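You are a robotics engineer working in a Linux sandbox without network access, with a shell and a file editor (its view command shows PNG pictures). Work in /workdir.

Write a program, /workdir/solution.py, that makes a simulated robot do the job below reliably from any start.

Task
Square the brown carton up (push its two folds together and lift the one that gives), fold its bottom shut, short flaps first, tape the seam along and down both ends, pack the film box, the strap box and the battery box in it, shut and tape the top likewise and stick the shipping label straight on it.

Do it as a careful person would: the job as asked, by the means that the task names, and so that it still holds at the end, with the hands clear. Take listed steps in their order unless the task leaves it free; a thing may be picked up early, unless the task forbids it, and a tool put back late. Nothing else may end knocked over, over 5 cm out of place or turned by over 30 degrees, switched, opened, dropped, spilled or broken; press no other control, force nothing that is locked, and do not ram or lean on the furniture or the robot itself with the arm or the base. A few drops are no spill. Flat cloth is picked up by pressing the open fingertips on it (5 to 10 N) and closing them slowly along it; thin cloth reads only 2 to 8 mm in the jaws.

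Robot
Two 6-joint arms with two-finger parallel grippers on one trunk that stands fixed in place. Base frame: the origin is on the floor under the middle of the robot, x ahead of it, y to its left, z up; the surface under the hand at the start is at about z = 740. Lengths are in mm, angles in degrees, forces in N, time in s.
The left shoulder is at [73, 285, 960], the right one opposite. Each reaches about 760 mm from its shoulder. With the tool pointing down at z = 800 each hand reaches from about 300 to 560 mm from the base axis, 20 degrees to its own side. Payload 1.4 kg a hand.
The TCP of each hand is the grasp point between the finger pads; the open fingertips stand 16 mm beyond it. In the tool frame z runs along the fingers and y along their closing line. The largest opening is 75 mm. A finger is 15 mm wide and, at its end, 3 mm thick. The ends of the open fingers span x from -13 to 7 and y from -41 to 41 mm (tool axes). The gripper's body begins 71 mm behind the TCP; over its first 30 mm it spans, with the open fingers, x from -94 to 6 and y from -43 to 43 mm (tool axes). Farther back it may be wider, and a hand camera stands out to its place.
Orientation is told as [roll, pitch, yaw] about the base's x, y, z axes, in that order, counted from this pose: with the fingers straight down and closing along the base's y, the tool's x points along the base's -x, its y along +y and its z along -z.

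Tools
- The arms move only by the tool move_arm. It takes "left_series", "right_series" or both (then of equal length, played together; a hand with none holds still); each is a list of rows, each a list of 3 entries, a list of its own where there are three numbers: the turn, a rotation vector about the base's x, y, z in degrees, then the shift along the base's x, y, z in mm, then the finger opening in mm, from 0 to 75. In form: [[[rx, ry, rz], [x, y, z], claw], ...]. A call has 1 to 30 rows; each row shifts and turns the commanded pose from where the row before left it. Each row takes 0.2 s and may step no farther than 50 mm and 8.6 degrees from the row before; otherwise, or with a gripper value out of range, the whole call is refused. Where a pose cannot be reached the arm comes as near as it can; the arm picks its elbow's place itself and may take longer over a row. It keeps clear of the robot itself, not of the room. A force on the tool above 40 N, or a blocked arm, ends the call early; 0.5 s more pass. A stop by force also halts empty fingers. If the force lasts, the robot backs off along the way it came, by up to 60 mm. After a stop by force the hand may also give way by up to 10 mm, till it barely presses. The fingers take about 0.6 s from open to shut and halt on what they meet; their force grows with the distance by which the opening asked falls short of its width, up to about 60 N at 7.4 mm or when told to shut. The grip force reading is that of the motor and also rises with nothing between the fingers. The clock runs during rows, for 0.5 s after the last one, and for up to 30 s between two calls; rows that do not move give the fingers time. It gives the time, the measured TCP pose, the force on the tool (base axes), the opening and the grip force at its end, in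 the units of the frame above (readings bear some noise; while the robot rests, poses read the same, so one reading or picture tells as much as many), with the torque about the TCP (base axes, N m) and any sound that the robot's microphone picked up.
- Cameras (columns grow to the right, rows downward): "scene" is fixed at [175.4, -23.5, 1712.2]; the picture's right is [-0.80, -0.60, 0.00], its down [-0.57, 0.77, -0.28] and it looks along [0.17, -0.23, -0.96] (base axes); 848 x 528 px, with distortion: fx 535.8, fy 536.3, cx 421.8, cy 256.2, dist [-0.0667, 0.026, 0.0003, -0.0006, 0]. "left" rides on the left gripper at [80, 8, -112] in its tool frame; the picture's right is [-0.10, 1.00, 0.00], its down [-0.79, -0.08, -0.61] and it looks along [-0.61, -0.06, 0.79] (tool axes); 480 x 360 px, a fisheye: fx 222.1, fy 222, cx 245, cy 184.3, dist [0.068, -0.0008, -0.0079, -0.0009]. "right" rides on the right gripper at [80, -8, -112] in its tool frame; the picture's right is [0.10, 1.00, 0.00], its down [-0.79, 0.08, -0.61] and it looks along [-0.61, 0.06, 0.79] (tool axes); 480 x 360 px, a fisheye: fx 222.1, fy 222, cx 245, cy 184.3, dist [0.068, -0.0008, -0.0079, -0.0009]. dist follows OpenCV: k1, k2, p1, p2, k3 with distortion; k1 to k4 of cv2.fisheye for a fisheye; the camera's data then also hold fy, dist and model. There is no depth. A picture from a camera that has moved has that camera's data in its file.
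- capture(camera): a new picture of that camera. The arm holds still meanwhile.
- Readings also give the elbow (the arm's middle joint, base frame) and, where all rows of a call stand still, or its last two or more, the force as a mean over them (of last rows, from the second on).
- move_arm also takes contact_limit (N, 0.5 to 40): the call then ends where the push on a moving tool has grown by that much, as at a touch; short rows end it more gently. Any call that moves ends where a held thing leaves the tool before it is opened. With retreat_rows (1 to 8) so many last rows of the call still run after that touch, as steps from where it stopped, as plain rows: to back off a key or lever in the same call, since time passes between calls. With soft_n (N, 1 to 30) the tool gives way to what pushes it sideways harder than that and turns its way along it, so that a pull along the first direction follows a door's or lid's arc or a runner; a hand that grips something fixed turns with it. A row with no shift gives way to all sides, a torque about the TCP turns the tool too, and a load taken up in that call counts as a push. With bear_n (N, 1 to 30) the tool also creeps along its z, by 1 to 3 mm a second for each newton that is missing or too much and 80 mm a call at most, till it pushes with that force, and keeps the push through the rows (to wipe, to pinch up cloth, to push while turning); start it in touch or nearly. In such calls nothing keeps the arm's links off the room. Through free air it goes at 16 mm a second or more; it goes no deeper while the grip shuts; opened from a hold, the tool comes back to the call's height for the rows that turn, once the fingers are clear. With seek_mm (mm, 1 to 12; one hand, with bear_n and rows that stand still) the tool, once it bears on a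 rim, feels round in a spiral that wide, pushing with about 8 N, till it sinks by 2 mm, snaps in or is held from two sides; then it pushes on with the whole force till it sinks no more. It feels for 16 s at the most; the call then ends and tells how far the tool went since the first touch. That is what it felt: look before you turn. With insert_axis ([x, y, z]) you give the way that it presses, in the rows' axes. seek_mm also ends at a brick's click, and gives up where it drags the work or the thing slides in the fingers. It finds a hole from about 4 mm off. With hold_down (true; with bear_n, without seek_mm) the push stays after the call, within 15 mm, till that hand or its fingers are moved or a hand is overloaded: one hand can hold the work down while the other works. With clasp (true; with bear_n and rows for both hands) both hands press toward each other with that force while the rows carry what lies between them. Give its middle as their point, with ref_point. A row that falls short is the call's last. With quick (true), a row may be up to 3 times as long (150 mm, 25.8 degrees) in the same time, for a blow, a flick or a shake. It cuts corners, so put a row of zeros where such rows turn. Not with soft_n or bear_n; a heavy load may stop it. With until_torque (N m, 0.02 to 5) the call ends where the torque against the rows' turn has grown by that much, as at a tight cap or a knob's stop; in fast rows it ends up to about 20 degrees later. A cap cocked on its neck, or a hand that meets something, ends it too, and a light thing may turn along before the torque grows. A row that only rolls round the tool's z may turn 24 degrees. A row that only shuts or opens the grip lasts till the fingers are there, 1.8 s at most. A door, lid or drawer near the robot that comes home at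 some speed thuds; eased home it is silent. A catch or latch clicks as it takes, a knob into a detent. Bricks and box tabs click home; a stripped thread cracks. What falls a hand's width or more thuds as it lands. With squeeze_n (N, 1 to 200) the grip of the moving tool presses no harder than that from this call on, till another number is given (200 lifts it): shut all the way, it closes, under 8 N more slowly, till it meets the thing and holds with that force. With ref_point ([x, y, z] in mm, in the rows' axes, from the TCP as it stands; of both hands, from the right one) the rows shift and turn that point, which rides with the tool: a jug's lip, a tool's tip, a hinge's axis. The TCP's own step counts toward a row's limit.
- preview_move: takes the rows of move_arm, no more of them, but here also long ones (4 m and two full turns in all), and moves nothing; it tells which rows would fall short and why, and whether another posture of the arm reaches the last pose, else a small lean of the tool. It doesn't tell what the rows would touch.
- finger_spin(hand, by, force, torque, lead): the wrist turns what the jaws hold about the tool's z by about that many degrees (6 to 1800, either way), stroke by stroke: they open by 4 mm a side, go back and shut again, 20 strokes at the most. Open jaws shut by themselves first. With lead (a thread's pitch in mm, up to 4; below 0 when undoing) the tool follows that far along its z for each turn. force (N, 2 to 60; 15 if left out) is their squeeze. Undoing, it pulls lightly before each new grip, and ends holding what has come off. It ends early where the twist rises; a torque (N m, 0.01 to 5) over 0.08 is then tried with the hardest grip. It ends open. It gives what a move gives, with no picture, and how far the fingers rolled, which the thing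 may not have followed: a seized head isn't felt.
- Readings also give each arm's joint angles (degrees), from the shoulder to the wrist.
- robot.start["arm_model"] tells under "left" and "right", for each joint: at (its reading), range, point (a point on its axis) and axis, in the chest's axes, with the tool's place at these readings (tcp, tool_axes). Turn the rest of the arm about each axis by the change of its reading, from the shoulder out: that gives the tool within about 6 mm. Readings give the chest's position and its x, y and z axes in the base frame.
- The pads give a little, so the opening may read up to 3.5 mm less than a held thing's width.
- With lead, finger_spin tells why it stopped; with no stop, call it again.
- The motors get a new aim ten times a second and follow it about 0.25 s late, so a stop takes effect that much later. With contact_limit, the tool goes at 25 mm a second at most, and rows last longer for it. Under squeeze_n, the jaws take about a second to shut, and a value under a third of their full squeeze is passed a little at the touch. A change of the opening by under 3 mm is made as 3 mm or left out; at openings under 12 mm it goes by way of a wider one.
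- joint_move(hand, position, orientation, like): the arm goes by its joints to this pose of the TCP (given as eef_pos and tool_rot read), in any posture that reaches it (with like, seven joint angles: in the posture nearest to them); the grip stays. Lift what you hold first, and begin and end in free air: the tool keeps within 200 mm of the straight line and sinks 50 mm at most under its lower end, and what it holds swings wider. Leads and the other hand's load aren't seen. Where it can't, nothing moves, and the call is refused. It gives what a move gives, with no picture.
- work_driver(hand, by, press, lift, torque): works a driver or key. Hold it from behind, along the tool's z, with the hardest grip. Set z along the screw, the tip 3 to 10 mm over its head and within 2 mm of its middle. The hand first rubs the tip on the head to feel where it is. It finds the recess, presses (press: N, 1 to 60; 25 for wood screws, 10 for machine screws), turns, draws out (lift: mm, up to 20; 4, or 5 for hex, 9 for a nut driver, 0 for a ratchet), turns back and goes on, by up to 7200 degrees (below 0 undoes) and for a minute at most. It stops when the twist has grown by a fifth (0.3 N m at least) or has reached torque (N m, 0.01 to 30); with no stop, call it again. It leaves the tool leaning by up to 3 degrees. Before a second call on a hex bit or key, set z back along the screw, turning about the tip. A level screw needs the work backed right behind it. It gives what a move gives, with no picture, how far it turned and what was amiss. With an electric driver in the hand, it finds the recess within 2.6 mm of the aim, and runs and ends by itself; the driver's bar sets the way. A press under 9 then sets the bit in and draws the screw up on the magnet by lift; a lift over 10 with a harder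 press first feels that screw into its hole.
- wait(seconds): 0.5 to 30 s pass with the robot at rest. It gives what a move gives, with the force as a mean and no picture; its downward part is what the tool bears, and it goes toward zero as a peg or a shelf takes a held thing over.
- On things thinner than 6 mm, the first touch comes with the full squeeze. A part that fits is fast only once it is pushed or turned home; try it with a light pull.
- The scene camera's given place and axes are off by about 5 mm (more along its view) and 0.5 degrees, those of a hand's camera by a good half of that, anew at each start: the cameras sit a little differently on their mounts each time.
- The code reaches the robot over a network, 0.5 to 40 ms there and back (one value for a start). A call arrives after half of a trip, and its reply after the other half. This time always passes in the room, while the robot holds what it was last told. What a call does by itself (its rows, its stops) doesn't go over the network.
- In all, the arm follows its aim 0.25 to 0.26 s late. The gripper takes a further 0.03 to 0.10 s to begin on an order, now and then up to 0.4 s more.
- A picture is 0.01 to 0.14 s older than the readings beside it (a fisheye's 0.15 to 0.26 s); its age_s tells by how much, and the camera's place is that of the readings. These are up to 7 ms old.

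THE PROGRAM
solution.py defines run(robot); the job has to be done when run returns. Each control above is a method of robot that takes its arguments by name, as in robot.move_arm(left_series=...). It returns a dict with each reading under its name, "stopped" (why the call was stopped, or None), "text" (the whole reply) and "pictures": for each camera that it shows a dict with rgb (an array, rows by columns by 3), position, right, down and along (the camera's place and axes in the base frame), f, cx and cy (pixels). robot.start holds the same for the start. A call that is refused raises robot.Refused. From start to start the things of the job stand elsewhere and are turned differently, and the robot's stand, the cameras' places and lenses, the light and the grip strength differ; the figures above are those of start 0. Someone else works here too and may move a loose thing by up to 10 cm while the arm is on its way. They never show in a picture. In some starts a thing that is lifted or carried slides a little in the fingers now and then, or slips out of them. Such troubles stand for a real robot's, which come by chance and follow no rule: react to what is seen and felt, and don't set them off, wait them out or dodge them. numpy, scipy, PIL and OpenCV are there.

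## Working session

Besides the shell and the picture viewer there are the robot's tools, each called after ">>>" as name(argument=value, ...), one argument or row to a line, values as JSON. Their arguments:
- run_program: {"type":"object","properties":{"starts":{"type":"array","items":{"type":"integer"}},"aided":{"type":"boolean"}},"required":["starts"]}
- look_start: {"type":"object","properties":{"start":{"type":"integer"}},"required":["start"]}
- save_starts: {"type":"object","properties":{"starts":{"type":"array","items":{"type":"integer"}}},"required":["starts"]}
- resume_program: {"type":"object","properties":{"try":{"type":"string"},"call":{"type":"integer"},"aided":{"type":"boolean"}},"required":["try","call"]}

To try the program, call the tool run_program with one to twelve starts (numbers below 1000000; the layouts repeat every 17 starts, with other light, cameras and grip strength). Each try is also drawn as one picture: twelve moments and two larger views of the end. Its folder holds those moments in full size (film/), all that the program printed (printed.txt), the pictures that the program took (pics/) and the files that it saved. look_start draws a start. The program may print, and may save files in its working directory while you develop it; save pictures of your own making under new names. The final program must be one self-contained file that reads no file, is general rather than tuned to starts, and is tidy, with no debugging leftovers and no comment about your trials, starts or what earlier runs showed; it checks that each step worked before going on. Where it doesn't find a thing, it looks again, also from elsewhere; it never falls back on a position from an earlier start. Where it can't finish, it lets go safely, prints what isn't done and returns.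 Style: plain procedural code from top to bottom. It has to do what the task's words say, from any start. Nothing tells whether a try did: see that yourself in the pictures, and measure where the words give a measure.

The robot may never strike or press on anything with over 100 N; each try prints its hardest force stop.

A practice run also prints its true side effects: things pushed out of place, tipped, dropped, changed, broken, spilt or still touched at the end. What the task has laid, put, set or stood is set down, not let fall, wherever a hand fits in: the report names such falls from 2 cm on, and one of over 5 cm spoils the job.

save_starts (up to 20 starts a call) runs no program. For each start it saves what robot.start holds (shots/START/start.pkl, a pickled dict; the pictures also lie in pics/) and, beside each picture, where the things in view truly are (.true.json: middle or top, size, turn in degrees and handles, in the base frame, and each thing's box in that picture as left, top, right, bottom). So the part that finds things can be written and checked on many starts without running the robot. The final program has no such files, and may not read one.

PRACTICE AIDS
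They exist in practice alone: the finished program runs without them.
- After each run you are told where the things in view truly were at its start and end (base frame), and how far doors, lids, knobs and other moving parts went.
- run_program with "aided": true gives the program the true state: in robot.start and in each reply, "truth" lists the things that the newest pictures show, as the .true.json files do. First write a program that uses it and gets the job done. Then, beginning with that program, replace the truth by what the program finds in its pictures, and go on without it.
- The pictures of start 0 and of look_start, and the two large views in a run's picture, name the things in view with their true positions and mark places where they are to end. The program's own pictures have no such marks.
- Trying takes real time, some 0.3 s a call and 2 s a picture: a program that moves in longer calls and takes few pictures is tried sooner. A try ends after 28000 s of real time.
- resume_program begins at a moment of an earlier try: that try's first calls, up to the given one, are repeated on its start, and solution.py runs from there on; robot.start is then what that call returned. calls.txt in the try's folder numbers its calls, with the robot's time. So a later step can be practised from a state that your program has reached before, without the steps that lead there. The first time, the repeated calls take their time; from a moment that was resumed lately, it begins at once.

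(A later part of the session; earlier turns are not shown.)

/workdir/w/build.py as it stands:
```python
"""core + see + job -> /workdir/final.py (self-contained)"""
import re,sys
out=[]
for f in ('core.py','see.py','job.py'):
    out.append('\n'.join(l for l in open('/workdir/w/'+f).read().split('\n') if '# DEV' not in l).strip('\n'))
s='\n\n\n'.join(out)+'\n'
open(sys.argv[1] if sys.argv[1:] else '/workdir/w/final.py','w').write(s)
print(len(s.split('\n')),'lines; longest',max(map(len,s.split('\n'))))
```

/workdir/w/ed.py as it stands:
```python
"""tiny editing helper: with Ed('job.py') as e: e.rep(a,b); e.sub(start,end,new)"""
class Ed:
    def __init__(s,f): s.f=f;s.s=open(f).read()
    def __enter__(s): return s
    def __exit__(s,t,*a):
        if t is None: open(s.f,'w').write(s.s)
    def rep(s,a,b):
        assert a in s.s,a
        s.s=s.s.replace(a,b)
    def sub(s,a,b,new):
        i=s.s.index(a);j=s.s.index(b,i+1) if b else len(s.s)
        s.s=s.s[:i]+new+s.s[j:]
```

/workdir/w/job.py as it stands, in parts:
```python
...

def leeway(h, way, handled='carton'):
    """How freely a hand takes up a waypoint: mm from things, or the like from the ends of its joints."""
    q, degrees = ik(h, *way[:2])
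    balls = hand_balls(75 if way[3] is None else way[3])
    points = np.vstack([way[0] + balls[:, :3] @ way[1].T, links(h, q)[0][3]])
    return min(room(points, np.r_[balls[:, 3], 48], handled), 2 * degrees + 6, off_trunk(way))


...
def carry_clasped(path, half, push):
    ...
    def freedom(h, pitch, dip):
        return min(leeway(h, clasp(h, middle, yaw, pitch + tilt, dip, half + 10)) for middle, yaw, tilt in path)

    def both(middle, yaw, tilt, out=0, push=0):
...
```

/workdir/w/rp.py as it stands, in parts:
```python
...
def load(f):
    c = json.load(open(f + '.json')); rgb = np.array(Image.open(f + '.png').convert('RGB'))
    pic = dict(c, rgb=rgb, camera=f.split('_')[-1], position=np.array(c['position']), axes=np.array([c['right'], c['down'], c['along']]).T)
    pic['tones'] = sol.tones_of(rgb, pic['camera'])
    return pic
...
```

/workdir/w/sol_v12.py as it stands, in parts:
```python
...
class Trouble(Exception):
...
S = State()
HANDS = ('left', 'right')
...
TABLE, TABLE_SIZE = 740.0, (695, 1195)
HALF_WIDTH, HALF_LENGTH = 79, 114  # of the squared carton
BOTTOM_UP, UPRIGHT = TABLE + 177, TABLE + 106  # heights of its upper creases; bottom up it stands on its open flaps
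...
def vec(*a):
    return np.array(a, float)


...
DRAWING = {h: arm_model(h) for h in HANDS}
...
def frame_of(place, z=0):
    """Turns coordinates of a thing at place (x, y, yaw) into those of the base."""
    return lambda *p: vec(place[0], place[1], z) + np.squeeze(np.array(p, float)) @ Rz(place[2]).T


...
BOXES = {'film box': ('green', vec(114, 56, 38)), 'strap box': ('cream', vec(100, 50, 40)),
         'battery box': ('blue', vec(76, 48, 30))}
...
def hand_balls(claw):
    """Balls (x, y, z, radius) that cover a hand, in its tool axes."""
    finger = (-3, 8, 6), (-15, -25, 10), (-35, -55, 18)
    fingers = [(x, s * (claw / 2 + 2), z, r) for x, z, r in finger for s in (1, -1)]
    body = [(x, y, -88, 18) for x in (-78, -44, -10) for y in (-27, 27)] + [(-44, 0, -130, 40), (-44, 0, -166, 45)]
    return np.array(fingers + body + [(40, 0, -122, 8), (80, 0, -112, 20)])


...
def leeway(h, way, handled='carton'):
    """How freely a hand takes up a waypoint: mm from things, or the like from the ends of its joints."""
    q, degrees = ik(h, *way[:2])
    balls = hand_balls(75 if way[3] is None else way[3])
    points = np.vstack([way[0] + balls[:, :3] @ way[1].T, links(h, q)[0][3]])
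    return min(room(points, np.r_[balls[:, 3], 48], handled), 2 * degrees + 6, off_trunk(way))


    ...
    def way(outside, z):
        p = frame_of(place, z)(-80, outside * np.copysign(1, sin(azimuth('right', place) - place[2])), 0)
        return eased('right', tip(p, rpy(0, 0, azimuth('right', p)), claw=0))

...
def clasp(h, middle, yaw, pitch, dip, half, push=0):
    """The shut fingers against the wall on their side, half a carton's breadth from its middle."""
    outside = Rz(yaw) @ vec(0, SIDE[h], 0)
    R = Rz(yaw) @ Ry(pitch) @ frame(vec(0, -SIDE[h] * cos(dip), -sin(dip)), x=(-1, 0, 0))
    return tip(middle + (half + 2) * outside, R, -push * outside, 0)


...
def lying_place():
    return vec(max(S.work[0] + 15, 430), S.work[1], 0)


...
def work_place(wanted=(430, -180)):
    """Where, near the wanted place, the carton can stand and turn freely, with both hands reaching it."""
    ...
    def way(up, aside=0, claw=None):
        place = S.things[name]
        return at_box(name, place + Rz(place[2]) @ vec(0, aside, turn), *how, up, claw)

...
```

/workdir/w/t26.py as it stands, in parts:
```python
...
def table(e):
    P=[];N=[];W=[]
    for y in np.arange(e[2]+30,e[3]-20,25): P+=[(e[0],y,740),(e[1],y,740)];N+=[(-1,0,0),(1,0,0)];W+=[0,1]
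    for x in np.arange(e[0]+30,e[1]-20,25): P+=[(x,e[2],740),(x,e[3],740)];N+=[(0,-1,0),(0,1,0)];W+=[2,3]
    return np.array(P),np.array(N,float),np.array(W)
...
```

```bash
cd /workdir/w; cat > post.py <<'EOF'
import numpy as np, sol_v12 as J
from sol_v12 import *
S.arm=dict(DRAWING); S.edges=(0,0)
S.things={'film box':vec(430,-77,-96),'strap box':vec(286,-63,106),'battery box':vec(329,142,-158),'label':vec(528,49,1),'tape gun':vec(413,-660,11)}
print(BOXES, HALF_WIDTH, HALF_LENGTH, TABLE)
for cx,cy in ((450,-284),(445,-284),(440,-290)):
    S.carton=vec(cx,cy,0); goal=vec(430,-290,0)
    height,nearer,depth=HALF_WIDTH,21,55
    start, end = vec(*frame_of(S.carton)(-nearer, 0, 0)[:2], TABLE + height), vec(*goal[:2], TABLE + nearer + depth)
    top = TABLE + np.hypot(height, nearer + depth) + 15
    path=[(start, S.carton[2], 0), (vec(*start[:2], top), S.carton[2], 34),(vec(*end[:2], top), 0, 60), (end + (5, 0, -2), 0, 70)]
    half=HALF_LENGTH
    for h in HANDS:
        print(h)
        for dip in (35,45,55,65):
            row=[]
            for pitch in range(-90,30,5):
                f=min(leeway(h, clasp(h, m, y, pitch + t, dip, half + 10)) for m,y,t in path)
                row.append('%4d'%f)
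            print(dip,''.join(row))
print('  ',''.join('%4d'%p for p in range(-90,30,5)))
EOF
python3 post.py; sed -n 735,846p sol_v12.py
```

```text
{'film box': ('green', array([114.,  56.,  38.])), 'strap box': ('cream', array([100.,  50.,  40.])), 'battery box': ('blue', array([76., 48., 30.]))} 79 114 740.0
left
35   15  18  12   7   2  -1  -3   0   7  16  13   0 -12 -24 -36 -47 -58 -68 -79 -91-108-140-217-192
45    4  -2  -7 -12 -16 -15  -5   5 -11 -29 -47 -65 -82-100-117-134-152-170-190-210-231-251-265-270
55  -14 -20 -20 -20 -20  -9 -21 -42 -64 -84-105-125-145-165-184-203-222-240-258-275-290-303-312-317
65  -19 -20 -20 -20 -24 -48 -70 -93-116-138-159-181-201-222-241-260-278-296-312-326-339-349-357-361
right
35 -118 -75 -36 -29 -49 -52 -60 -63 -66 -75 -88-101-113-124-134-143-151-158-164-169-173-176-178-178
45  -11   9  16   7  -6 -27 -44 -48 -55 -63 -80 -95-110-124-137-149-159-168-177-183-189-193-196-198
55  -25  25  30  32  18   2 -18 -39 -45 -51 -70 -88-106-122-137-151-164-175-185-193-200-205-209-212
65  -40  -3  33  52  37  21   4 -20 -38 -44 -58 -79 -99-117-135-150-164-177-188-198-206-212-217-220
left
35   14  13   7   2  -2  -6  -7  -2   5  14  13   0 -12 -24 -36 -47 -58 -68 -79 -91-108-140-217-192
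45    0  -6 -12 -17 -20 -15  -5   5 -11 -29 -47 -65 -82-100-117-134-152-170-190-210-231-251-265-270
55  -18 -20 -20 -20 -20  -9 -21 -42 -64 -84-105-125-145-165-184-203-222-240-258-275-290-303-312-317
65  -19 -20 -20 -20 -24 -48 -70 -93-116-138-159-181-201-222-241-260-278-296-312-326-339-349-357-361
right
35 -118 -76 -39 -29 -49 -52 -60 -63 -66 -75 -88-101-113-124-134-143-151-158-164-169-173-176-178-178
45 -117   9  16   7  -6 -27 -44 -48 -55 -63 -80 -95-110-124-137-149-159-168-177-183-189-193-196-198
55  -27  24  29  32  18   2 -18 -39 -45 -51 -70 -88-106-122-137-151-164-175-185-193-200-205-209-212
65  -42  -4  33  52  37  21   4 -20 -38 -44 -58 -79 -99-117-135-150-164-177-188-198-206-212-217-220
left
35   13   6   1  -4  -8 -12 -12  -4   4  14  13   0 -12 -24 -36 -47 -58 -68 -79 -91-108-140-217-192
45   -7 -13 -19 -20 -20 -15  -5   5 -11 -29 -47 -65 -82-100-117-134-152-170-190-210-231-251-265-270
55  -19 -20 -20 -20 -20  -9 -21 -42 -64 -84-105-125-145-165-184-203-222-240-258-275-290-303-312-317
65  -19 -20 -20 -20 -24 -48 -70 -93-116-138-159-181-201-222-241-260-278-296-312-326-339-349-357-361
right
35 -118 -80 -45 -29 -49 -52 -60 -63 -66 -75 -88-101-113-124-134-143-151-158-164-169-173-176-178-178
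45 -117   9  16   7  -6 -27 -44 -48 -55 -63 -80 -95-110-124-137-149-159-168-177-183-189-193-196-198
55  -26  21  26  32  18   2 -18 -39 -45 -51 -70 -88-106-122-137-151-164-175-185-193-200-205-209-212
65  -41  -1  37  52  37  21   4 -20 -38 -44 -58 -79 -99-117-135-150-164-177-188-198-206-212-217-220
    -90 -85 -80 -75 -70 -65 -60 -55 -50 -45 -40 -35 -30 -25 -20 -15 -10  -5   0   5  10  15  20  25
        radius = np.clip(np.hypot(*(spot[:2] - S.arm[h][0][:2])) - 250, 230, 380)
        travel(**{h: outward(h, azimuth(h, spot), radius, 1070, 18)})
        pic = glance(h)
        park(h)
        yield pic


def without(pic, name):
    """The picture with a thing blanked out, if its place is known."""
    if name not in S.things:
        return pic
    mask = np.zeros(pic['tones'].shape[:2])
    for solid in chain(*[solids for colour, solids in SHAPES[name][S.lies[name]]]):
        cv2.fillConvexPoly(mask, cv2.convexHull(project(pic, frame_of(S.things[name])(solid)).astype(np.int32)), 1)
    return dict(pic, tones=np.where(cv2.dilate(mask, np.ones((11, 11)))[..., None], np.float32(9), pic['tones']))


def spot(pic, name, lie, near, reach, turn):
    """Locates a loose thing. The label is hidden from the search for the box that has its colour."""
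    return locate(without(pic, 'label') if name == 'strap box' else pic, SHAPES[name][lie], near, reach, turn)


def find(*names):
    """Looks for loose things all over the table, and notes where and how they lie.
    A hand's camera sees them best right below it, so it looks there first. A gun that is partly hidden can pass
    for one that is turned or stands on its edge, so in doubt the right hand's camera decides."""
    def spots():
        if only_gun:
            yield 'right', (460, -560)
            yield from (('right', S.things['tape gun']), ('right', (400, -800)))
        yield from (('left', (480, 100)), ('right', (460, -560)), ('right', (480, -100)), ('left', (480, 400)))

    best, only_gun = dict.fromkeys(names, 0.38), names == ('tape gun',)
    for pic in views(spots()):
        below = [] if pic['camera'] == 'scene' else [(pic['position'] * (1, 1, 0), 280)]
        for name, area in product(names, below + [(vec(480, -400 if only_gun else -150, 0), 550)]):
            if best[name] >= 0.64:
                continue
            fits = {lie: spot(pic, name, lie, *area, 90 if name in BOXES else 180) for lie in SHAPES[name]}
            lie, (place, quality) = max(fits.items(), key=lambda f: f[1][1])
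            if name in BOXES and np.hypot(*(place - S.things.get(name, place))[:2]) > 250:
                quality -= 0.2
            if name == 'tape gun' and pic['camera'] != 'right' and (quality < 0.72 or lie.startswith('on')):
                quality = min(quality, 0.4)
            contradicts = best[name] > 0.38 and lie != S.lies[name]
            if on_table(place) and quality > best[name] + 0.15 * contradicts:
                best[name], S.things[name], S.lies[name] = quality, place, lie
        if min(best.values()) >= 0.64:
            return
    for name in names:
        check(best[name] > 0.38, 'the %s is nowhere to be seen' % name)


def still_there(h, name):
    """Looks at a thing from the hand that is about to take it, or else from afar, and notes where it is now.
    It is still there if it is where it was expected, or where the last such look showed it."""
    expected, way, pic = S.things[name], S.aim[h], glance(h)
    place, quality = spot(pic, name, S.lies[name], expected, 120, 36)
    if quality > 0.35:
        S.things[name] = place
    else:
        find(name)
        travel(**{h: way})
    known, S.glanced[name] = (expected, S.glanced.get(name, expected)), S.things[name]
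    return any((abs(S.things[name] - p) < (15, 15, 10)).all() for p in known)


def bare(pic):
    """The part of the carton's outline in which the picture shows bare table."""
    z, radius = extent(S.shape)
    view = plan_view(pic, vec(*S.carton[:2], z), radius * 1.5 + 70, 2)
    return coloured(view['tones'], 'table')[paint(view, S.shape, S.carton) > 0].mean()


def see_carton(shapes):
    """Finds the carton again, and tells the key of the shape that suits it best.
    If another shape suits nearly as well in another place, a second view decides. The hands' cameras see it
    too obliquely to place it well, so the scene camera has the last word on that."""
    pics = (without(pic, 'tape gun') for pic in views([('right', S.carton), ('left', S.carton)]))
    fits, scene = [(0.45, None, None)], next(pics)
    for pic in chain([scene], pics):
        for reach, turn in ((40, 12), (220, 48)):
            if fits[0][0] < 0.74:
                fits += [(*locate(pic, shape, S.carton, reach, turn)[::-1], key) for key, shape in shapes.items()]
                fits.sort(key=lambda f: -f[0])
        if fits[0][0] > (0.7 if len(shapes) > 1 else 0.55):
            break
    quality, place, key = fits[0]
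    check(key is not None, 'the carton is not to be seen as it should be')
    rivals = [f for f in fits if f[2] is not None and f[0] > quality - 0.08]
    if any(f[2] != key and np.hypot(*(f[1] - place)[:2]) > 15 for f in rivals):
        pic = next(pics, scene)
        quality, place, key = max(rivals, key=lambda f: f[0] + fit(pic, shapes[f[2]], f[1], ())[1])
    from_above, quality = fit(scene, shapes[key], place)
    S.carton, S.shape = from_above if quality > 0.25 else place, shapes[key]
    S.bare = bare(scene)
    return key


def see_standing():
    see_carton({'standing': standing_carton(S.hinge, **S.flaps)})


def approach(**ways):
    """Brings hands close to the carton, and makes sure that it is still in its place."""
    travel(**ways)
    more = bare(without(take('scene'), 'tape gun')) - S.bare
    check(more < 0.04, 'the carton has moved')


def packed():
    return not any(name in S.things for name in BOXES)
```

```bash
cd /workdir/w; python3 -c "
import json
for n in ('398_left','399_right'):
    d=json.load(open('../runs/139_start539/pics/%s.json'%n)); print(n,d['position'])
"; grep -n "S.edges" sol_v12.py; grep -n -E "^(UPRIGHT|BOTTOM_UP|LID|HALF_WIDTH)|UPRIGHT, " sol_v12.py | head; grep -n -E "slide_to\(|stand_at\(|carry_clasped\(|S.work =" sol_v12.py; python3 - <<'EOF'
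import json,glob
d=json.load(open(glob.glob('/workdir/shots/1000/pics/*scene.true.json')[0]))
print(str(d)[:900])
EOF
sed -n 846,888p sol_v12.py
```

```text
398_left [352.1, -33.0, 765.5]
399_right [282.5, -491.0, 757.7]
498:    low, high, xy = S.edges[::2], S.edges[1::2], P[..., :2]
862:    S.edges = vec(-np.inf, np.inf, -np.inf, np.inf)
876:    S.carton, S.edges = marks[:3], marks[3:]
948:        free = [room_at(name, place + t * shift) for t in (0.4, 0.7, 1)] + [(middle + shift)[0] - S.edges[0] - 60]
999:    x = np.clip(S.edges[0] + 270, 420, 445)
1264:    goal[0] = max(goal[0], S.edges[0] + 70)
1279:        return lying, (vec(S.edges[0] + 90, S.edges[2] + 90, 0) - lying).clip(0)
1444:    return at_roller(vec(max(S.carton[0], S.edges[0] + 150), *S.carton[1:]), -190, 72, 100)
1699:    distances = {max(min(x, S.edges[0] + 240), S.edges[0] + 95, 400) for x in range(400, 451, 10)}
1736:    near = int(S.edges[0])
57:HALF_WIDTH, HALF_LENGTH = 79, 114  # of the squared carton
58:BOTTOM_UP, UPRIGHT = TABLE + 177, TABLE + 106  # heights of its upper creases; bottom up it stands on its open flaps
59:LID, FEEDER, HANDLE = UPRIGHT + 2, TABLE + 75, TABLE + 29  # heights of its shut top, the label, and the gun's handle
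1087:    S.work = goal = work_place()
1131:    stand_at(S.work)
1576:    stand_at(goal)
1588:def carry_clasped(path, half, push):
1619:def slide_to(goal, z):
1622:    carry_clasped(path, HALF_WIDTH if goal[2] % 180 else HALF_LENGTH, 8.5)
1626:def stand_at(goal):
1628:        slide_to(goal, S.hinge - 45)
1635:    stand_at(S.work)
1643:    carry_clasped([(start, S.carton[2], 0), (vec(*start[:2], top), S.carton[2], 34),
1677:            return stand_at(S.work)
1679:            stand_at(S.work)
1682:            slide_to(lying_place(), TABLE + 70)
1840:            stand_at(aside)
1861:    S.fetched, S.work = None, work_place()
1889:        stand_at(work_place((400, -320)))
{'time_s': 0.0, 'things': [{'name': 'brown carton', 'centre': [274.0, -119.0, 742.0], 'size': [220.0, 101.0, 4.0], 'yaw': -89.0, 'tilt': 0, 'foot_top_z': [740.0, 743.0], 'box': [393, 262, 477, 323]}, {'name': 'film box', 'centre': [427.0, 43.0, 759.0], 'size': [114.0, 56.0, 38.0], 'yaw': -26.0, 'tilt': 0, 'foot_top_z': [740.0, 778.0], 'box': [310, 252, 361, 318]}, {'name': 'brown carton inside', 'top': [229.0, -120.0, 818.0], 'size': [208.0, 138.0], 'yaw': -89.0}, {'name': 'strap box', 'centre': [277.0, 97.0, 760.0], 'size': [100.0, 50.0, 40.0], 'yaw': -101.0, 'tilt': 0, 'foot_top_z': [740.0, 780.0], 'box': [354, 319, 409, 369]}, {'name': 'battery box', 'centre': [266.0, 263.0, 755.0], 'size': [76.0, 48.0, 30.0], 'yaw': 172.0, 'tilt': 0, 'foot_top_z': [740.0, 770.0], 'box': [308, 407, 343, 427]}, {'name': 'shipping label', 'centre': [428.0, 264.0, 815.0], 'size': [76.0, 114.0, 0.0], 'yaw
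    return not any(name in S.things for name in BOXES)


def holds(h, low, high):
    return low < width(h) < high


def lag(h):
    """How far the fingertips are from where they are meant to be."""
    return fingertips(h) - S.aim[h][0] - 16 * S.aim[h][1][:, 2]


def survey():
    """Calibrates arms and cameras on the flat carton and the table's edges."""
    S.parking = {h: parking(h, np.array(S.robot.start['pictures']['scene']['position'])) for h in HANDS}
    S.errors = {name: np.zeros(len(spread)) for name, spread in SPREAD.items()}
    S.edges = vec(-np.inf, np.inf, -np.inf, np.inf)
    for _ in range(2):
        see_carton({0: FLAT_CARTON})
    pics, before = [take('scene')], S.carton
    S.height = 940
    for h, ways in GLANCES.items():
        for p, angles in ways:
            travel(**{h: at(p, rpy(*angles), claw=0)})
            pics.append(glance(h))
        park(h)
    S.height = 1010
    see_carton({0: FLAT_CARTON})
    check(abs(S.carton - before).max() < 3, 'the carton has moved')
    marks, disagreement = calibrate(pics, np.r_[before, table_edges(pics[0])])
    S.carton, S.edges = marks[:3], marks[3:]
    for h in HANDS:
        S.aim[h] = (*pose(h), np.zeros(6), None)
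    check(disagreement < 1, 'the cameras do not agree')


def find_things():
    find('label', 'tape gun', *BOXES)
    S.gun_home = S.things['tape gun']


# ------------------------------------------------------------------ keeping clear, and reaching far
# The low and the high corner of each thing's outline, and its height.
```

```bash
cd /workdir/w; cat > post2.py <<'EOF'
import numpy as np, json, glob, sys
from sol_v12 import *
S.arm=dict(DRAWING)
rng=np.random.default_rng(0)
def low(way):
    b=hand_balls(0)[6:]
    return ((way[0]+b[:,:3]@way[1].T)[:,2]-b[:,3]).min()-TABLE
def choose(path,half,floor=None,dips=(35,45,55)):
    out={}
    for h in HANDS:
        c=[]
        for pitch in range(-90,30,5):
            for dip in dips:
                ways=[clasp(h,m,y,pitch+t,dip,half+10) for m,y,t in path]
                f=min(leeway(h,w) for w in ways); l=min(low(w) for w in ways)
                c.append((f if floor is None else min(f,floor(l)),pitch,dip,f,l))
        out[h]=max(c,key=lambda c:c[0])[1:]
    return out
def tilt(goal,height,nearer,depth):
    start, end = vec(*frame_of(S.carton)(-nearer, 0, 0)[:2], TABLE + height), vec(*goal[:2], TABLE + nearer + depth)
    top = TABLE + np.hypot(height, nearer + depth) + 15
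    return [(start, S.carton[2], 0), (vec(*start[:2], top), S.carton[2], 34),(vec(*end[:2], top), 0, 60), (end + (5, 0, -2), 0, 70)]
def slide(goal,z):
    return [(vec(x, y, z), yaw - goal[2], 0) for x, y, yaw in np.linspace(S.carton, goal, 4)]
def things(n):
    T={}
    for f in glob.glob('/workdir/shots/%d/pics/*.true.json'%n):
        for t in json.load(open(f))['things']:
            if 'centre' in t: T[t['name']]=vec(*t['centre'][:2],t['yaw'])
    o={k:T[k] for k in BOXES if k in T}
    if 'shipping label' in T: o['label']=T['shipping label']+(0,0,90)
    if 'red tape gun' in T: o['tape gun']=T['red tape gun']
    return o
def fmt(o): return ' | '.join('%s p%4d d%2d f%4.0f low%4.0f'%(h[0],*v) for h,v in o.items())
if __name__=='__main__':
  for n in range(1003,1020):
    S.things=things(n); S.edges=vec(200,900,-900,500); S.carton=vec(430,-180,0)
    S.work=work_place(); print('layout',n%17,S.work)
    S.carton=S.work.copy(); print('  tilt1',fmt(choose(tilt(lying_place(),129,38,HALF_WIDTH),HALF_LENGTH)))
    S.carton=lying_place()+(5,3,0); print('  tilt2',fmt(choose(tilt(S.work,HALF_WIDTH,21,55),HALF_LENGTH)))
    S.carton=lying_place()+(30,0,0); print('  lying',fmt(choose(slide(lying_place(),TABLE+70),HALF_LENGTH)))
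    S.carton=S.work+(30,0,0); print('  stand',fmt(choose(slide(S.work,UPRIGHT-45),HALF_LENGTH)))
    S.carton=S.work+(30,0,-90); print('  cross',fmt(choose(slide(S.work-(0,0,90),UPRIGHT-45),HALF_WIDTH)))
EOF
time python3 post2.py
```

```text
Traceback (most recent call last):
  File "/workdir/w/post2.py", line 37, in <module>
    S.things=things(n); S.edges=vec(200,900,-900,500); S.carton=vec(430,-180,0)
             ~~~~~~^^^
  File "/workdir/w/post2.py", line 29, in things
    if 'centre' in t: T[t['name']]=vec(*t['centre'][:2],t['yaw'])
                                                        ~^^^^^^^
KeyError: 'yaw'

real	0m0.377s
user	0m0.506s
sys	0m0.038s
```

```bash
cd /workdir/w; sed -i "s/if 'centre' in t:/if 'centre' in t and 'yaw' in t:/" post2.py; time python3 post2.py
```

```text
Traceback (most recent call last):
  File "/workdir/w/post2.py", line 38, in <module>
    S.work=work_place(); print('layout',n%17,S.work)
           ~~~~~~~~~~^^
  File "/workdir/w/sol_v12.py", line 1700, in work_place
    return max((vec(x, y, 0) for x in distances for y in range(-180, -330, -10)), key=merit)
  File "/workdir/w/sol_v12.py", line 1691, in merit
    ways = [('left', at_short_flap('left', place, -25, 55, 25)), ('left', at_short_flap('left', place, 22, -34, 8)),
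                     ~~~~~~~~~~~~~^^^^^^^^^^^^^^^^^^^^^^^^^^^^
  File "/workdir/w/sol_v12.py", line 1115, in at_short_flap
    p = frame_of(place, S.hinge - 4)(-10, SIDE[h] * (110 - inward), up)
                        ^^^^^^^
AttributeError: 'State' object has no attribute 'hinge'. Did you mean: 'things'?

real	0m0.338s
user	0m0.491s
sys	0m0.040s
```

```bash
cd /workdir/w; sed -i "s/^S.arm=dict(DRAWING)/S.arm=dict(DRAWING); S.hinge=BOTTOM_UP/" post2.py; time python3 post2.py
```

```text
layout 0 [ 430. -270.    0.]
  tilt1 l p -55 d35 f  45 low  86 | r p -80 d55 f  25 low  48
  tilt2 l p -40 d35 f  16 low  50 | r p -75 d55 f  39 low   9
  lying l p -30 d55 f  38 low 101 | r p -30 d55 f  93 low 101
  stand l p -30 d55 f  31 low  92 | r p -25 d55 f  93 low 102
  cross l p -25 d55 f  59 low 102 | r p -25 d55 f  98 low 102
layout 1 [ 420. -260.    0.]
  tilt1 l p -60 d35 f  76 low  76 | r p -75 d55 f  25 low  59
  tilt2 l p -75 d55 f  42 low   9 | r p -75 d55 f  40 low   9
  lying l p -25 d55 f  39 low 111 | r p -25 d55 f  93 low 111
  stand l p -25 d55 f  32 low 102 | r p -25 d55 f  98 low 102
  cross l p -20 d55 f  61 low 112 | r p -25 d55 f  99 low 102
layout 2 [ 420. -250.    0.]
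  tilt1 l p -65 d45 f  57 low  75 | r p -75 d55 f  29 low  59
  tilt2 l p -60 d55 f  20 low  42 | r p -75 d55 f  42 low   9
  lying l p -30 d55 f  57 low 101 | r p -25 d55 f  97 low 111
  stand l p -25 d55 f  63 low 102 | r p -25 d55 f  98 low 102
  cross l p -20 d55 f  79 low 112 | r p -20 d55 f 102 low 112
layout 3 [ 430. -180.    0.]
  tilt1 l p -60 d45 f  66 low  85 | r p -70 d55 f  37 low  70
  tilt2 l p -55 d55 f  39 low  54 | r p -70 d55 f  51 low  20
  lying l p -35 d55 f  52 low  90 | r p -20 d55 f 104 low 121
  stand l p -30 d55 f  56 low  92 | r p -20 d55 f 104 low 112
  cross l p -20 d55 f  75 low 112 | r p -15 d55 f 108 low 113
layout 4 [ 430. -180.    0.]
  tilt1 l p -55 d35 f  72 low  86 | r p -70 d55 f  37 low  70
  tilt2 l p -60 d55 f  63 low  42 | r p -60 d55 f  27 low  42
  lying l p -10 d55 f  93 low 122 | r p -15 d55 f  66 low 122
  stand l p -10 d55 f  85 low 113 | r p -10 d55 f  58 low 113
  cross l p -10 d55 f 104 low 113 | r p -15 d55 f  68 low 113
layout 5 [ 400. -260.    0.]
  tilt1 l p -55 d35 f  59 low  86 | r p -75 d55 f  26 low  59
  tilt2 l p -45 d45 f  28 low  66 | r p -70 d55 f  40 low  20
  lying l p -30 d55 f  52 low 101 | r p -25 d55 f  94 low 111
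  stand l p -20 d55 f  71 low 112 | r p -25 d55 f  93 low 102
  cross l p -15 d55 f  82 low 113 | r p -20 d55 f  97 low 112
layout 6 [ 430. -220.    0.]
  tilt1 l p -60 d45 f  49 low  85 | r p -80 d55 f  39 low  48
  tilt2 l p -50 d45 f  30 low  56 | r p -75 d55 f  52 low   9
  lying l p  -5 d55 f  54 low 122 | r p -25 d55 f  99 low 111
  stand l p   0 d55 f  41 low 113 | r p -25 d55 f  99 low 102
  cross l p -10 d55 f  69 low 113 | r p -20 d55 f 104 low 112
layout 7 [ 430. -180.    0.]
  tilt1 l p -50 d35 f  62 low  95 | r p -70 d55 f  37 low  70
  tilt2 l p -55 d55 f  29 low  54 | r p -70 d55 f  51 low  20
  lying l p -15 d55 f  83 low 122 | r p -20 d55 f 104 low 121
  stand l p -15 d55 f  77 low 113 | r p -20 d55 f 104 low 112
  cross l p -15 d55 f  87 low 113 | r p -15 d55 f 108 low 113
layout 8 [ 430. -180.    0.]
  tilt1 l p -60 d45 f  72 low  85 | r p -70 d55 f  37 low  70
  tilt2 l p -60 d55 f  40 low  42 | r p -70 d55 f  51 low  20
  lying l p -20 d55 f  78 low 121 | r p -20 d55 f 104 low 121
  stand l p -15 d55 f  73 low 113 | r p -20 d55 f 104 low 112
  cross l p -10 d55 f  84 low 113 | r p -15 d55 f 108 low 113
layout 9 [ 430. -180.    0.]
  tilt1 l p -55 d35 f  74 low  86 | r p -70 d55 f  37 low  70
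  tilt2 l p -65 d55 f  67 low  31 | r p -70 d55 f  51 low  20
  lying l p -10 d55 f  96 low 122 | r p -20 d55 f 104 low 121
  stand l p -10 d55 f  89 low 113 | r p -20 d55 f 104 low 112
  cross l p -15 d55 f 110 low 113 | r p -15 d55 f 108 low 113
layout 10 [ 420. -210.    0.]
  tilt1 l p -55 d35 f  77 low  86 | r p -75 d55 f  40 low  59
  tilt2 l p -70 d55 f  52 low  20 | r p -75 d55 f  51 low   9
  lying l p -50 d55 f  38 low  56 | r p -25 d55 f  99 low 111
  stand l p -60 d55 f  36 low  24 | r p -20 d55 f 103 low 112
  cross l p -40 d55 f  62 low  70 | r p -20 d55 f 104 low 112
layout 11 [ 430. -180.    0.]
  tilt1 l p -50 d35 f  62 low  95 | r p -70 d55 f  37 low  70
  tilt2 l p -60 d55 f  42 low  42 | r p -70 d55 f  51 low  20
  lying l p -10 d55 f 102 low 122 | r p -20 d55 f 104 low 121
  stand l p  -5 d55 f  90 low 113 | r p -20 d55 f 104 low 112
  cross l p -15 d55 f 108 low 113 | r p -15 d55 f 108 low 113
layout 12 [ 420. -290.    0.]
  tilt1 l p -55 d35 f  45 low  86 | r p -80 d55 f  20 low  48
  tilt2 l p -40 d35 f  20 low  50 | r p -75 d55 f  34 low   9
  lying l p -25 d55 f  38 low 111 | r p -30 d55 f  92 low 101
  stand l p -35 d55 f  30 low  81 | r p -30 d55 f  92 low  92
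  cross l p -25 d55 f  57 low 102 | r p -25 d55 f  98 low 102
layout 13 [ 400. -260.    0.]
  tilt1 l p -60 d35 f  66 low  76 | r p -75 d55 f  26 low  59
  tilt2 l p -75 d55 f  44 low   9 | r p -70 d55 f  40 low  20
  lying l p -30 d55 f  33 low 101 | r p -25 d55 f  94 low 111
  stand l p -45 d55 f  29 low  59 | r p -25 d55 f  98 low 102
  cross l p -40 d55 f  55 low  70 | r p -20 d55 f  97 low 112
layout 14 [ 430. -180.    0.]
  tilt1 l p -45 d35 f  57 low  98 | r p -70 d55 f  37 low  70
  tilt2 l p -45 d45 f  29 low  66 | r p -70 d55 f  51 low  20
  lying l p -30 d55 f  50 low 101 | r p -20 d55 f 104 low 121
  stand l p -35 d55 f  44 low  81 | r p -20 d55 f 104 low 112
  cross l p -25 d55 f  72 low 102 | r p -15 d55 f 108 low 113
layout 15 [ 430. -180.    0.]
  tilt1 l p -55 d35 f  74 low  86 | r p -70 d55 f  37 low  70
  tilt2 l p -55 d45 f  73 low  45 | r p -70 d55 f  51 low  20
  lying l p -10 d55 f  98 low 122 | r p -20 d55 f 104 low 121
  stand l p -30 d55 f  92 low  92 | r p -20 d55 f 104 low 112
  cross l p -30 d55 f 113 low  92 | r p -15 d55 f 108 low 113
layout 16 [ 430. -180.    0.]
  tilt1 l p -60 d45 f  72 low  85 | r p -70 d55 f  37 low  70
  tilt2 l p -60 d55 f  60 low  42 | r p -70 d55 f  51 low  20
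  lying l p -10 d55 f  93 low 122 | r p -20 d55 f 104 low 121
  stand l p -10 d55 f  85 low 113 | r p -20 d55 f 104 low 112
  cross l p -10 d55 f 104 low 113 | r p -15 d55 f 108 low 113
real	0m29.084s
user	0m29.203s
sys	0m0.040s
```

```bash
cd /workdir; grep -n -B22 -A8 joint_move runs/138_start540/calls.txt | cut -d- -f2- | tr '\n' ';'; echo; sed -n '/^def at_box/,/^def at_label/p' w/sol_v12.py; sed -n '/^def play(/,/^def [a-z_]*(/p' w/sol_v12.py
```

```text
51 83.2 s capture;52 85.2 s move_arm;53 85.2 s capture;54 89.9 s capture;55 95.5 s move_arm;56 98.0 s move_arm;57 98.0 s capture;58 100.2 s move_arm;59 103.1 s move_arm;60 104.5 s move_arm;61 106.2 s move_arm;62 109.7 s move_arm;63 109.7 s capture;64 117.1 s move_arm;65 119.0 s move_arm;66 121.8 s move_arm;67 121.8 s capture;68 123.2 s move_arm;69 125.1 s move_arm;70 127.3 s move_arm;71 128.6 s move_arm;72 130.8 s move_arm;73:73 131.5 s joint_move;74:74 132.3 s joint_move;75 134.0 s move_arm;76 135.7 s move_arm;77 137.9 s move_arm;78 139.6 s move_arm;79 142.5 s move_arm;80 145.9 s move_arm;81 148.3 s move_arm;82 150.4 s move_arm;83 155.9 s move_arm;84 160.5 s move_arm;85 163.4 s move_arm;86 188.9 s wait;87 194.9 s move_arm;88 196.0 s move_arm;89 201.7 s move_arm;90 201.7 s capture;91 205.8 s move_arm;92 206.9 s move_arm;93 207.0 s capture;94 210.3 s move_arm;95 210.5 s capture;96 210.7 s capture;97 217.0 s move_arm;98 218.3 s move_arm;99 218.4 s capture;100 220.1 s move_arm;101 221.1 s move_arm;102 222.0 s move_arm;103 223.3 s move_arm;104:104 224.1 s joint_move;105:105 224.8 s joint_move;106 225.7 s move_arm;107 226.8 s move_arm;108 230.4 s move_arm;109 233.5 s move_arm;110 234.8 s move_arm;111 235.8 s move_arm;112 236.5 s move_arm;113 241.0 s move_arm;-;339 747.8 s move_arm;340 749.3 s move_arm;341 751.0 s move_arm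;342 755.0 s move_arm;343 755.9 s move_arm;344 755.9 s capture;345 760.3 s move_arm;346 761.4 s move_arm;347 762.7 s move_arm;348 766.3 s move_arm;349 768.0 s move_arm;350 774.5 s move_arm;351 777.9 s move_arm;352 777.9 s capture;353 778.2 s capture;354 790.1 s move_arm;355 791.2 s move_arm;356 793.5 s move_arm;357 794.7 s move_arm;358 794.7 s capture;359 796.9 s move_arm;360 799.3 s move_arm;361:361 800.1 s joint_move;362:362 800.8 s joint_move;363 801.9 s move_arm;364 803.2 s move_arm;365 805.0 s move_arm;366 811.6 s move_arm;367 812.5 s move_arm;368 812.5 s capture;369 812.8 s capture;370 824.4 s move_arm;
def at_box(name, place, lean=0, off=0, roll=0, up=0, claw=None):
    """A hand across a box, its camera toward the box's yaw. With lean its fingers point away from there."""
    Q = Rz(place[2]) @ Rx(roll)
    p = vec(*place[:2], TABLE + BOXES[name][1][2] - 3) + Q @ vec(off, 0, up)
    return at(p, Q @ frame((-sin(lean), 0, -cos(lean)), x=(1, 0, 0)), claw=claw)


def access(h, name, place, *how):
    """The leeway of a hand at a box and on its way up from there."""
    least = leeway(h, at_box(name, place, *how), name)
    if least < 3:
        return least - 50
    low = at_box(name, place, *how, 60)
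    return min(least, *[leeway(h, at(*between(low, raised(h, low), t)), name) for t in (0, 0.25, 0.5)])


def packing_grip(name, place):
    """The right hand's best upright grip, as the carton needs it: its merit, the turn of the box's yaw, and how."""
    def merit(turn, how):
        return min(access('right', name, place + (0, 0, turn), *how), 30) - abs(how[2]) / 3

    hows = [(0, 22 if name == 'battery box' else -8, roll) for roll in (-12, 0, 12)]
    return max((merit(turn, how), turn, how) for turn in (0, 180) for how in hows)


def relay(name):
    """A hand, a grip and a free spot with which a box gets into the reach of the packing grip."""
    def ease(h, turn, lean, off, roll):
        free = min(access(h, name, place + (0, 0, turn), lean, off, roll), 25)
        return free - abs(lean) / 10 - off / 10 - abs(roll) / 3

    size, place = BOXES[name][1], S.things[name]
    near = int(S.edges[0])
    grid = product(range(max(near + 60, 270), near + 330, 30), range(-480, 181, 30), range(0, 180, 30))
    spots = [vec(x, y, yaw) for x, y, yaw in grid if 250 < np.hypot(x - 60, y + 300) < 545]
    spots = [(packing_grip(name, p)[0], p) for p in spots if room_at(name, p) > 22]
    spots = sorted(spots, key=lambda t: -t[0])[:150]
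    grips = list(product((0, 180), (-30, -15, 0, 15, 30, 40, 50), (0, size[0] / 2 - 18), (-20, -10, 0, 10, 20)))
    plans = []
    for h in HANDS:
        for taking, turn, lean, off, roll in sorted((ease(h, *how), *how) for how in grips)[-2:]:
            for (again, free), end in product(spots if taking > -20 else (), (0, 180)):
                goal = free + (0, 0, end)
                merit = min(taking + 5, again, access(h, name, goal, lean, off, 0), 25)
                plans.append((merit - np.linalg.norm((goal - place)[:2]) / 100, h, turn, (lean, off, roll), goal))
    return max(plans, key=lambda plan: plan[0], default=(-99, None, None, None, None))


def pick_box(h, name, turn, how):
    """Takes a box across its breadth. If a finger lands on the box, tries a little to either side.
    A box that stands on its edge is tipped flat first."""
    def way(up, aside=0, claw=None):
        place = S.things[name]
        return at_box(name, place + Rz(place[2]) @ vec(0, aside, turn), *how, up, claw)

    breadth, height = BOXES[name][1][1:]
    look = at_box(name, S.things[name] + (0, 0, turn), min(how[0], 15), *how[1:], 70 + max(how[0], 0) / 2, 75)
    travel(**{h: eased(h, look)})
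    check(still_there(h, name), 'the %s has moved' % name)
    for aside in (0, 8, -8):
        move(speed=15, rest=1, **{h: [way(35, aside), way(0, aside)]})
        if lag(h)[2] < 10:
            break
    grip(3, **{h: breadth - 12})
    if width(h) < breadth - 6:
        grip(3, **{h: height - 12})
        if holds(h, height - 5, height + 3):
            tipped = [at_box(name, S.things[name] + (0, 0, turn), *how[:2], roll, 3) for roll in (50, -50)]
            move(turn=4, rest=2, **{h: max(tipped, key=lambda w: leeway(h, w, name))})
            raise Trouble('the %s stood on its edge' % name)
    check(holds(h, breadth - 6, breadth + 6), 'the %s is not in the fingers' % name)
    S.load[h] = (1.5, vec(0, 0, 15))
    move(speed=15, rest=1, **{h: way(50)})


def set_box_down(h, name, goal, lean, off, roll=0):
    def way(up):
        return at_box(name, goal, lean, off, roll, up)

    travel(**{h: way(50)})
    move(speed=12, **{h: way(10)})
    S.load[h] = None
    move(speed=6, rest=1, **{h: way(0)})
    grip(2, **{h: 75})
    move(speed=20, **{h: way(60)})
    S.things[name] = goal


def berth(name):
    """A box's place in the carton and the height of its underside. The two long boxes lie side by side
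    on the floor and the small one across them, all clear of the short flaps' sweep."""
    x, turn, floor = {'film box': (39, 90, 748), 'strap box': (-39, 90, 748), 'battery box': (-11, 0, 788)}[name]
    return vec(*frame_of(S.carton)(x, 0, 0)[:2], S.carton[2] + turn), floor


def put_in(name):
    """Lowers the held box between the flaps into its berth, and lets go once it is felt to be down."""
    size, W, Z = BOXES[name][1], frame_of(S.carton), Rz(S.carton[2])
    top = berth(name)[1] + size[2]
    if name == 'battery box':
        ways = [at(W(x, 2, z), Z @ DOWN) for x, z in ((-38, 975), (-38, 845), (-33, top + 10), (-33, top - 3))]
    else:
        side = 1 if name == 'film box' else -1
        stages = ((0, -12, 975, 0), (18, -12, 880, 6), (30, -8, 838, 10), (33, -3, 820, 10),
                  (33, -3, top + 15, 10), (33, -3, top + 3, 10))
        ways = [at(W(side * x, y, z), Z @ Ry(-side * roll) @ rpy(0, 0, 90)) for x, y, z, roll in stages]
    ways[0] = eased('right', ways[0])
    approach(right=ways[0])
    move(speed=10, right=ways[1:-1])
    S.load['right'] = None
    move(speed=6, rest=1, right=ways[-1])
    check(holds('right', size[1] - 6, size[1] + 6), 'the %s has slipped out' % name)
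    check(lag('right')[2] < 16, 'the %s does not go down' % name)
    grip(2, right=size[1] + 8)
    move(speed=15, right=ways[-2::-1])


def is_packed(name):
    travel(right=eased('right', at(frame_of(S.carton)(0, -12, 1010), rpy(0, 0, S.carton[2] + 90))))
    pic, (place, floor) = glance('right'), berth(name)
    found, quality = locate(pic, box_shape(name, floor), place, 40, 18)
    return quality > 0.4


def fetch_box(names):
    """Takes whichever of these boxes is the handiest in the packing grip, and tells its name and how it was taken.
    A box that is out of that grip's reach is brought nearer first; a carton that is in the way is slid aside."""
    for _ in range(6):
        find(*names)
        (merit, turn, how), name = max((packing_grip(name, S.things[name]), name) for name in names)
        if merit >= 8:
            pick_box('right', name, turn, how)
            return name, turn, how
        (merit, h, turn, how, goal), name = max(((relay(name), name) for name in names), key=lambda plan: plan[0][0])
        aside = work_place((400, -320))
        if merit < 10 and astray(aside):
            stand_at(aside)
        elif merit < -8:
            rake(name)
        else:
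            pick_box(h, name, turn, how)
            set_box_down(h, name, goal, *how[:2])
    raise Trouble('no box can be brought into reach')


def pack(*names):
    see_standing()
    if not (S.fetched and is_packed(S.fetched)):
        name, turn, how = fetch_box([name for name in names if name in S.things])
        S.fetched = name
        try:
            put_in(name)
        except Trouble:
            if holds('right', BOXES[name][1][1] - 6, BOXES[name][1][1] + 6):
                set_box_down('right', name, S.things[name] + (0, 0, turn), *how)
            raise
    del S.things[S.fetched]
    S.fetched, S.work = None, work_place()


# ------------------------------------------------------------------ the label, and tidying up
def at_label(place, z, roll, along, up, slope, claw=None):
def play(rows, options):
    """Sends rows of poses to the robot, as steps and in calls of the allowed length."""
    for first in range(0, max(map(len, rows.values())), 30):
        series, sent = {}, dict(S.sent)
        for h in rows:
            series[h + '_series'] = []
            for p, R, claw in rows[h][first:first + 30]:
                series[h + '_series'].append([turn_of(R @ sent[h][1].T).tolist(), (p - sent[h][0]).tolist(), claw])
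                sent[h] = (p, R)
        S.reply, S.sent = S.robot.move_arm(**series, **options), sent
        S.heard += [line for line in S.reply['text'].split('\n') if line.startswith('heard')]
        if S.reply['stopped'] or 'out of reach' in S.reply['text']:
            for h in HANDS:
                start_afresh(h)
            raise Trouble('an arm was stopped on its way')


def raised(h, way):
```

```bash
cd /workdir/w; python3 - <<'EOF'
from ed import Ed
with Ed('job.py') as e:
    e.rep('''def leeway(h, way, handled='carton'):''', '''def off_table(way):
    """By how many mm a hand's camera keeps clear of the table."""
    *middle, radius = hand_balls(0)[-1]
    return (way[0] + way[1] @ middle)[2] - radius - TABLE


def leeway(h, way, handled='carton'):''')
    e.rep('''        return min(leeway(h, clasp(h, middle, yaw, pitch + tilt, dip, half + 10)) for middle, yaw, tilt in path)
''', '''        ways = [clasp(h, middle, yaw, pitch + tilt, dip, half + 10) for middle, yaw, tilt in path]
        return min(map(off_table, ways)) > 7, min(leeway(h, way) for way in ways)
''')
EOF
python3 build.py /workdir/w/final.py; python3 lint.py final.py | grep undefined; diff sol_v12.py final.py; cp final.py sol_v13.py
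python3 - <<'EOF'
import numpy as np
from sol_v13 import *
S.arm=dict(DRAWING)
S.things={'film box':vec(430,-77,-96),'strap box':vec(286,-63,106),'battery box':vec(329,142,-158),'label':vec(528,49,1),'tape gun':vec(413,-660,11)}
S.carton=vec(450,-284,0); goal=vec(430,-290,0)
height,nearer,depth=HALF_WIDTH,21,55
start, end = vec(*frame_of(S.carton)(-nearer, 0, 0)[:2], TABLE + height), vec(*goal[:2], TABLE + nearer + depth)
top = TABLE + np.hypot(height, nearer + depth) + 15
path=[(start, S.carton[2], 0), (vec(*start[:2], top), S.carton[2], 34),(vec(*end[:2], top), 0, 60), (end + (5, 0, -2), 0, 70)]
def freedom(h,pitch,dip):
    ways = [clasp(h, middle, yaw, pitch + tilt, dip, HALF_LENGTH + 10) for middle, yaw, tilt in path]
    return min(map(off_table, ways)) > 7, min(leeway(h, way) for way in ways)
postures = [(pitch, dip) for pitch in range(-90, 30, 5) for dip in (35, 45, 55)]
for h in HANDS:
    p=max(postures,key=lambda p:freedom(h,*p)); print(h,p,freedom(h,*p))
EOF
cp sol_v13.py /workdir/solution.py
```

```text
2021 lines; longest 120
920a921,926
> def off_table(way):
>     """By how many mm a hand's camera keeps clear of the table."""
>     *middle, radius = hand_balls(0)[-1]
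>     return (way[0] + way[1] @ middle)[2] - radius - TABLE
> 
> 
1592c1598,1599
<         return min(leeway(h, clasp(h, middle, yaw, pitch + tilt, dip, half + 10)) for middle, yaw, tilt in path)
---
>         ways = [clasp(h, middle, yaw, pitch + tilt, dip, half + 10) for middle, yaw, tilt in path]
>         return min(map(off_table, ways)) > 7, min(leeway(h, way) for way in ways)
left (-45, 35) (np.True_, np.float64(16.0324544700242))
right (-75, 55) (np.True_, np.float64(32.90506710925828))
```

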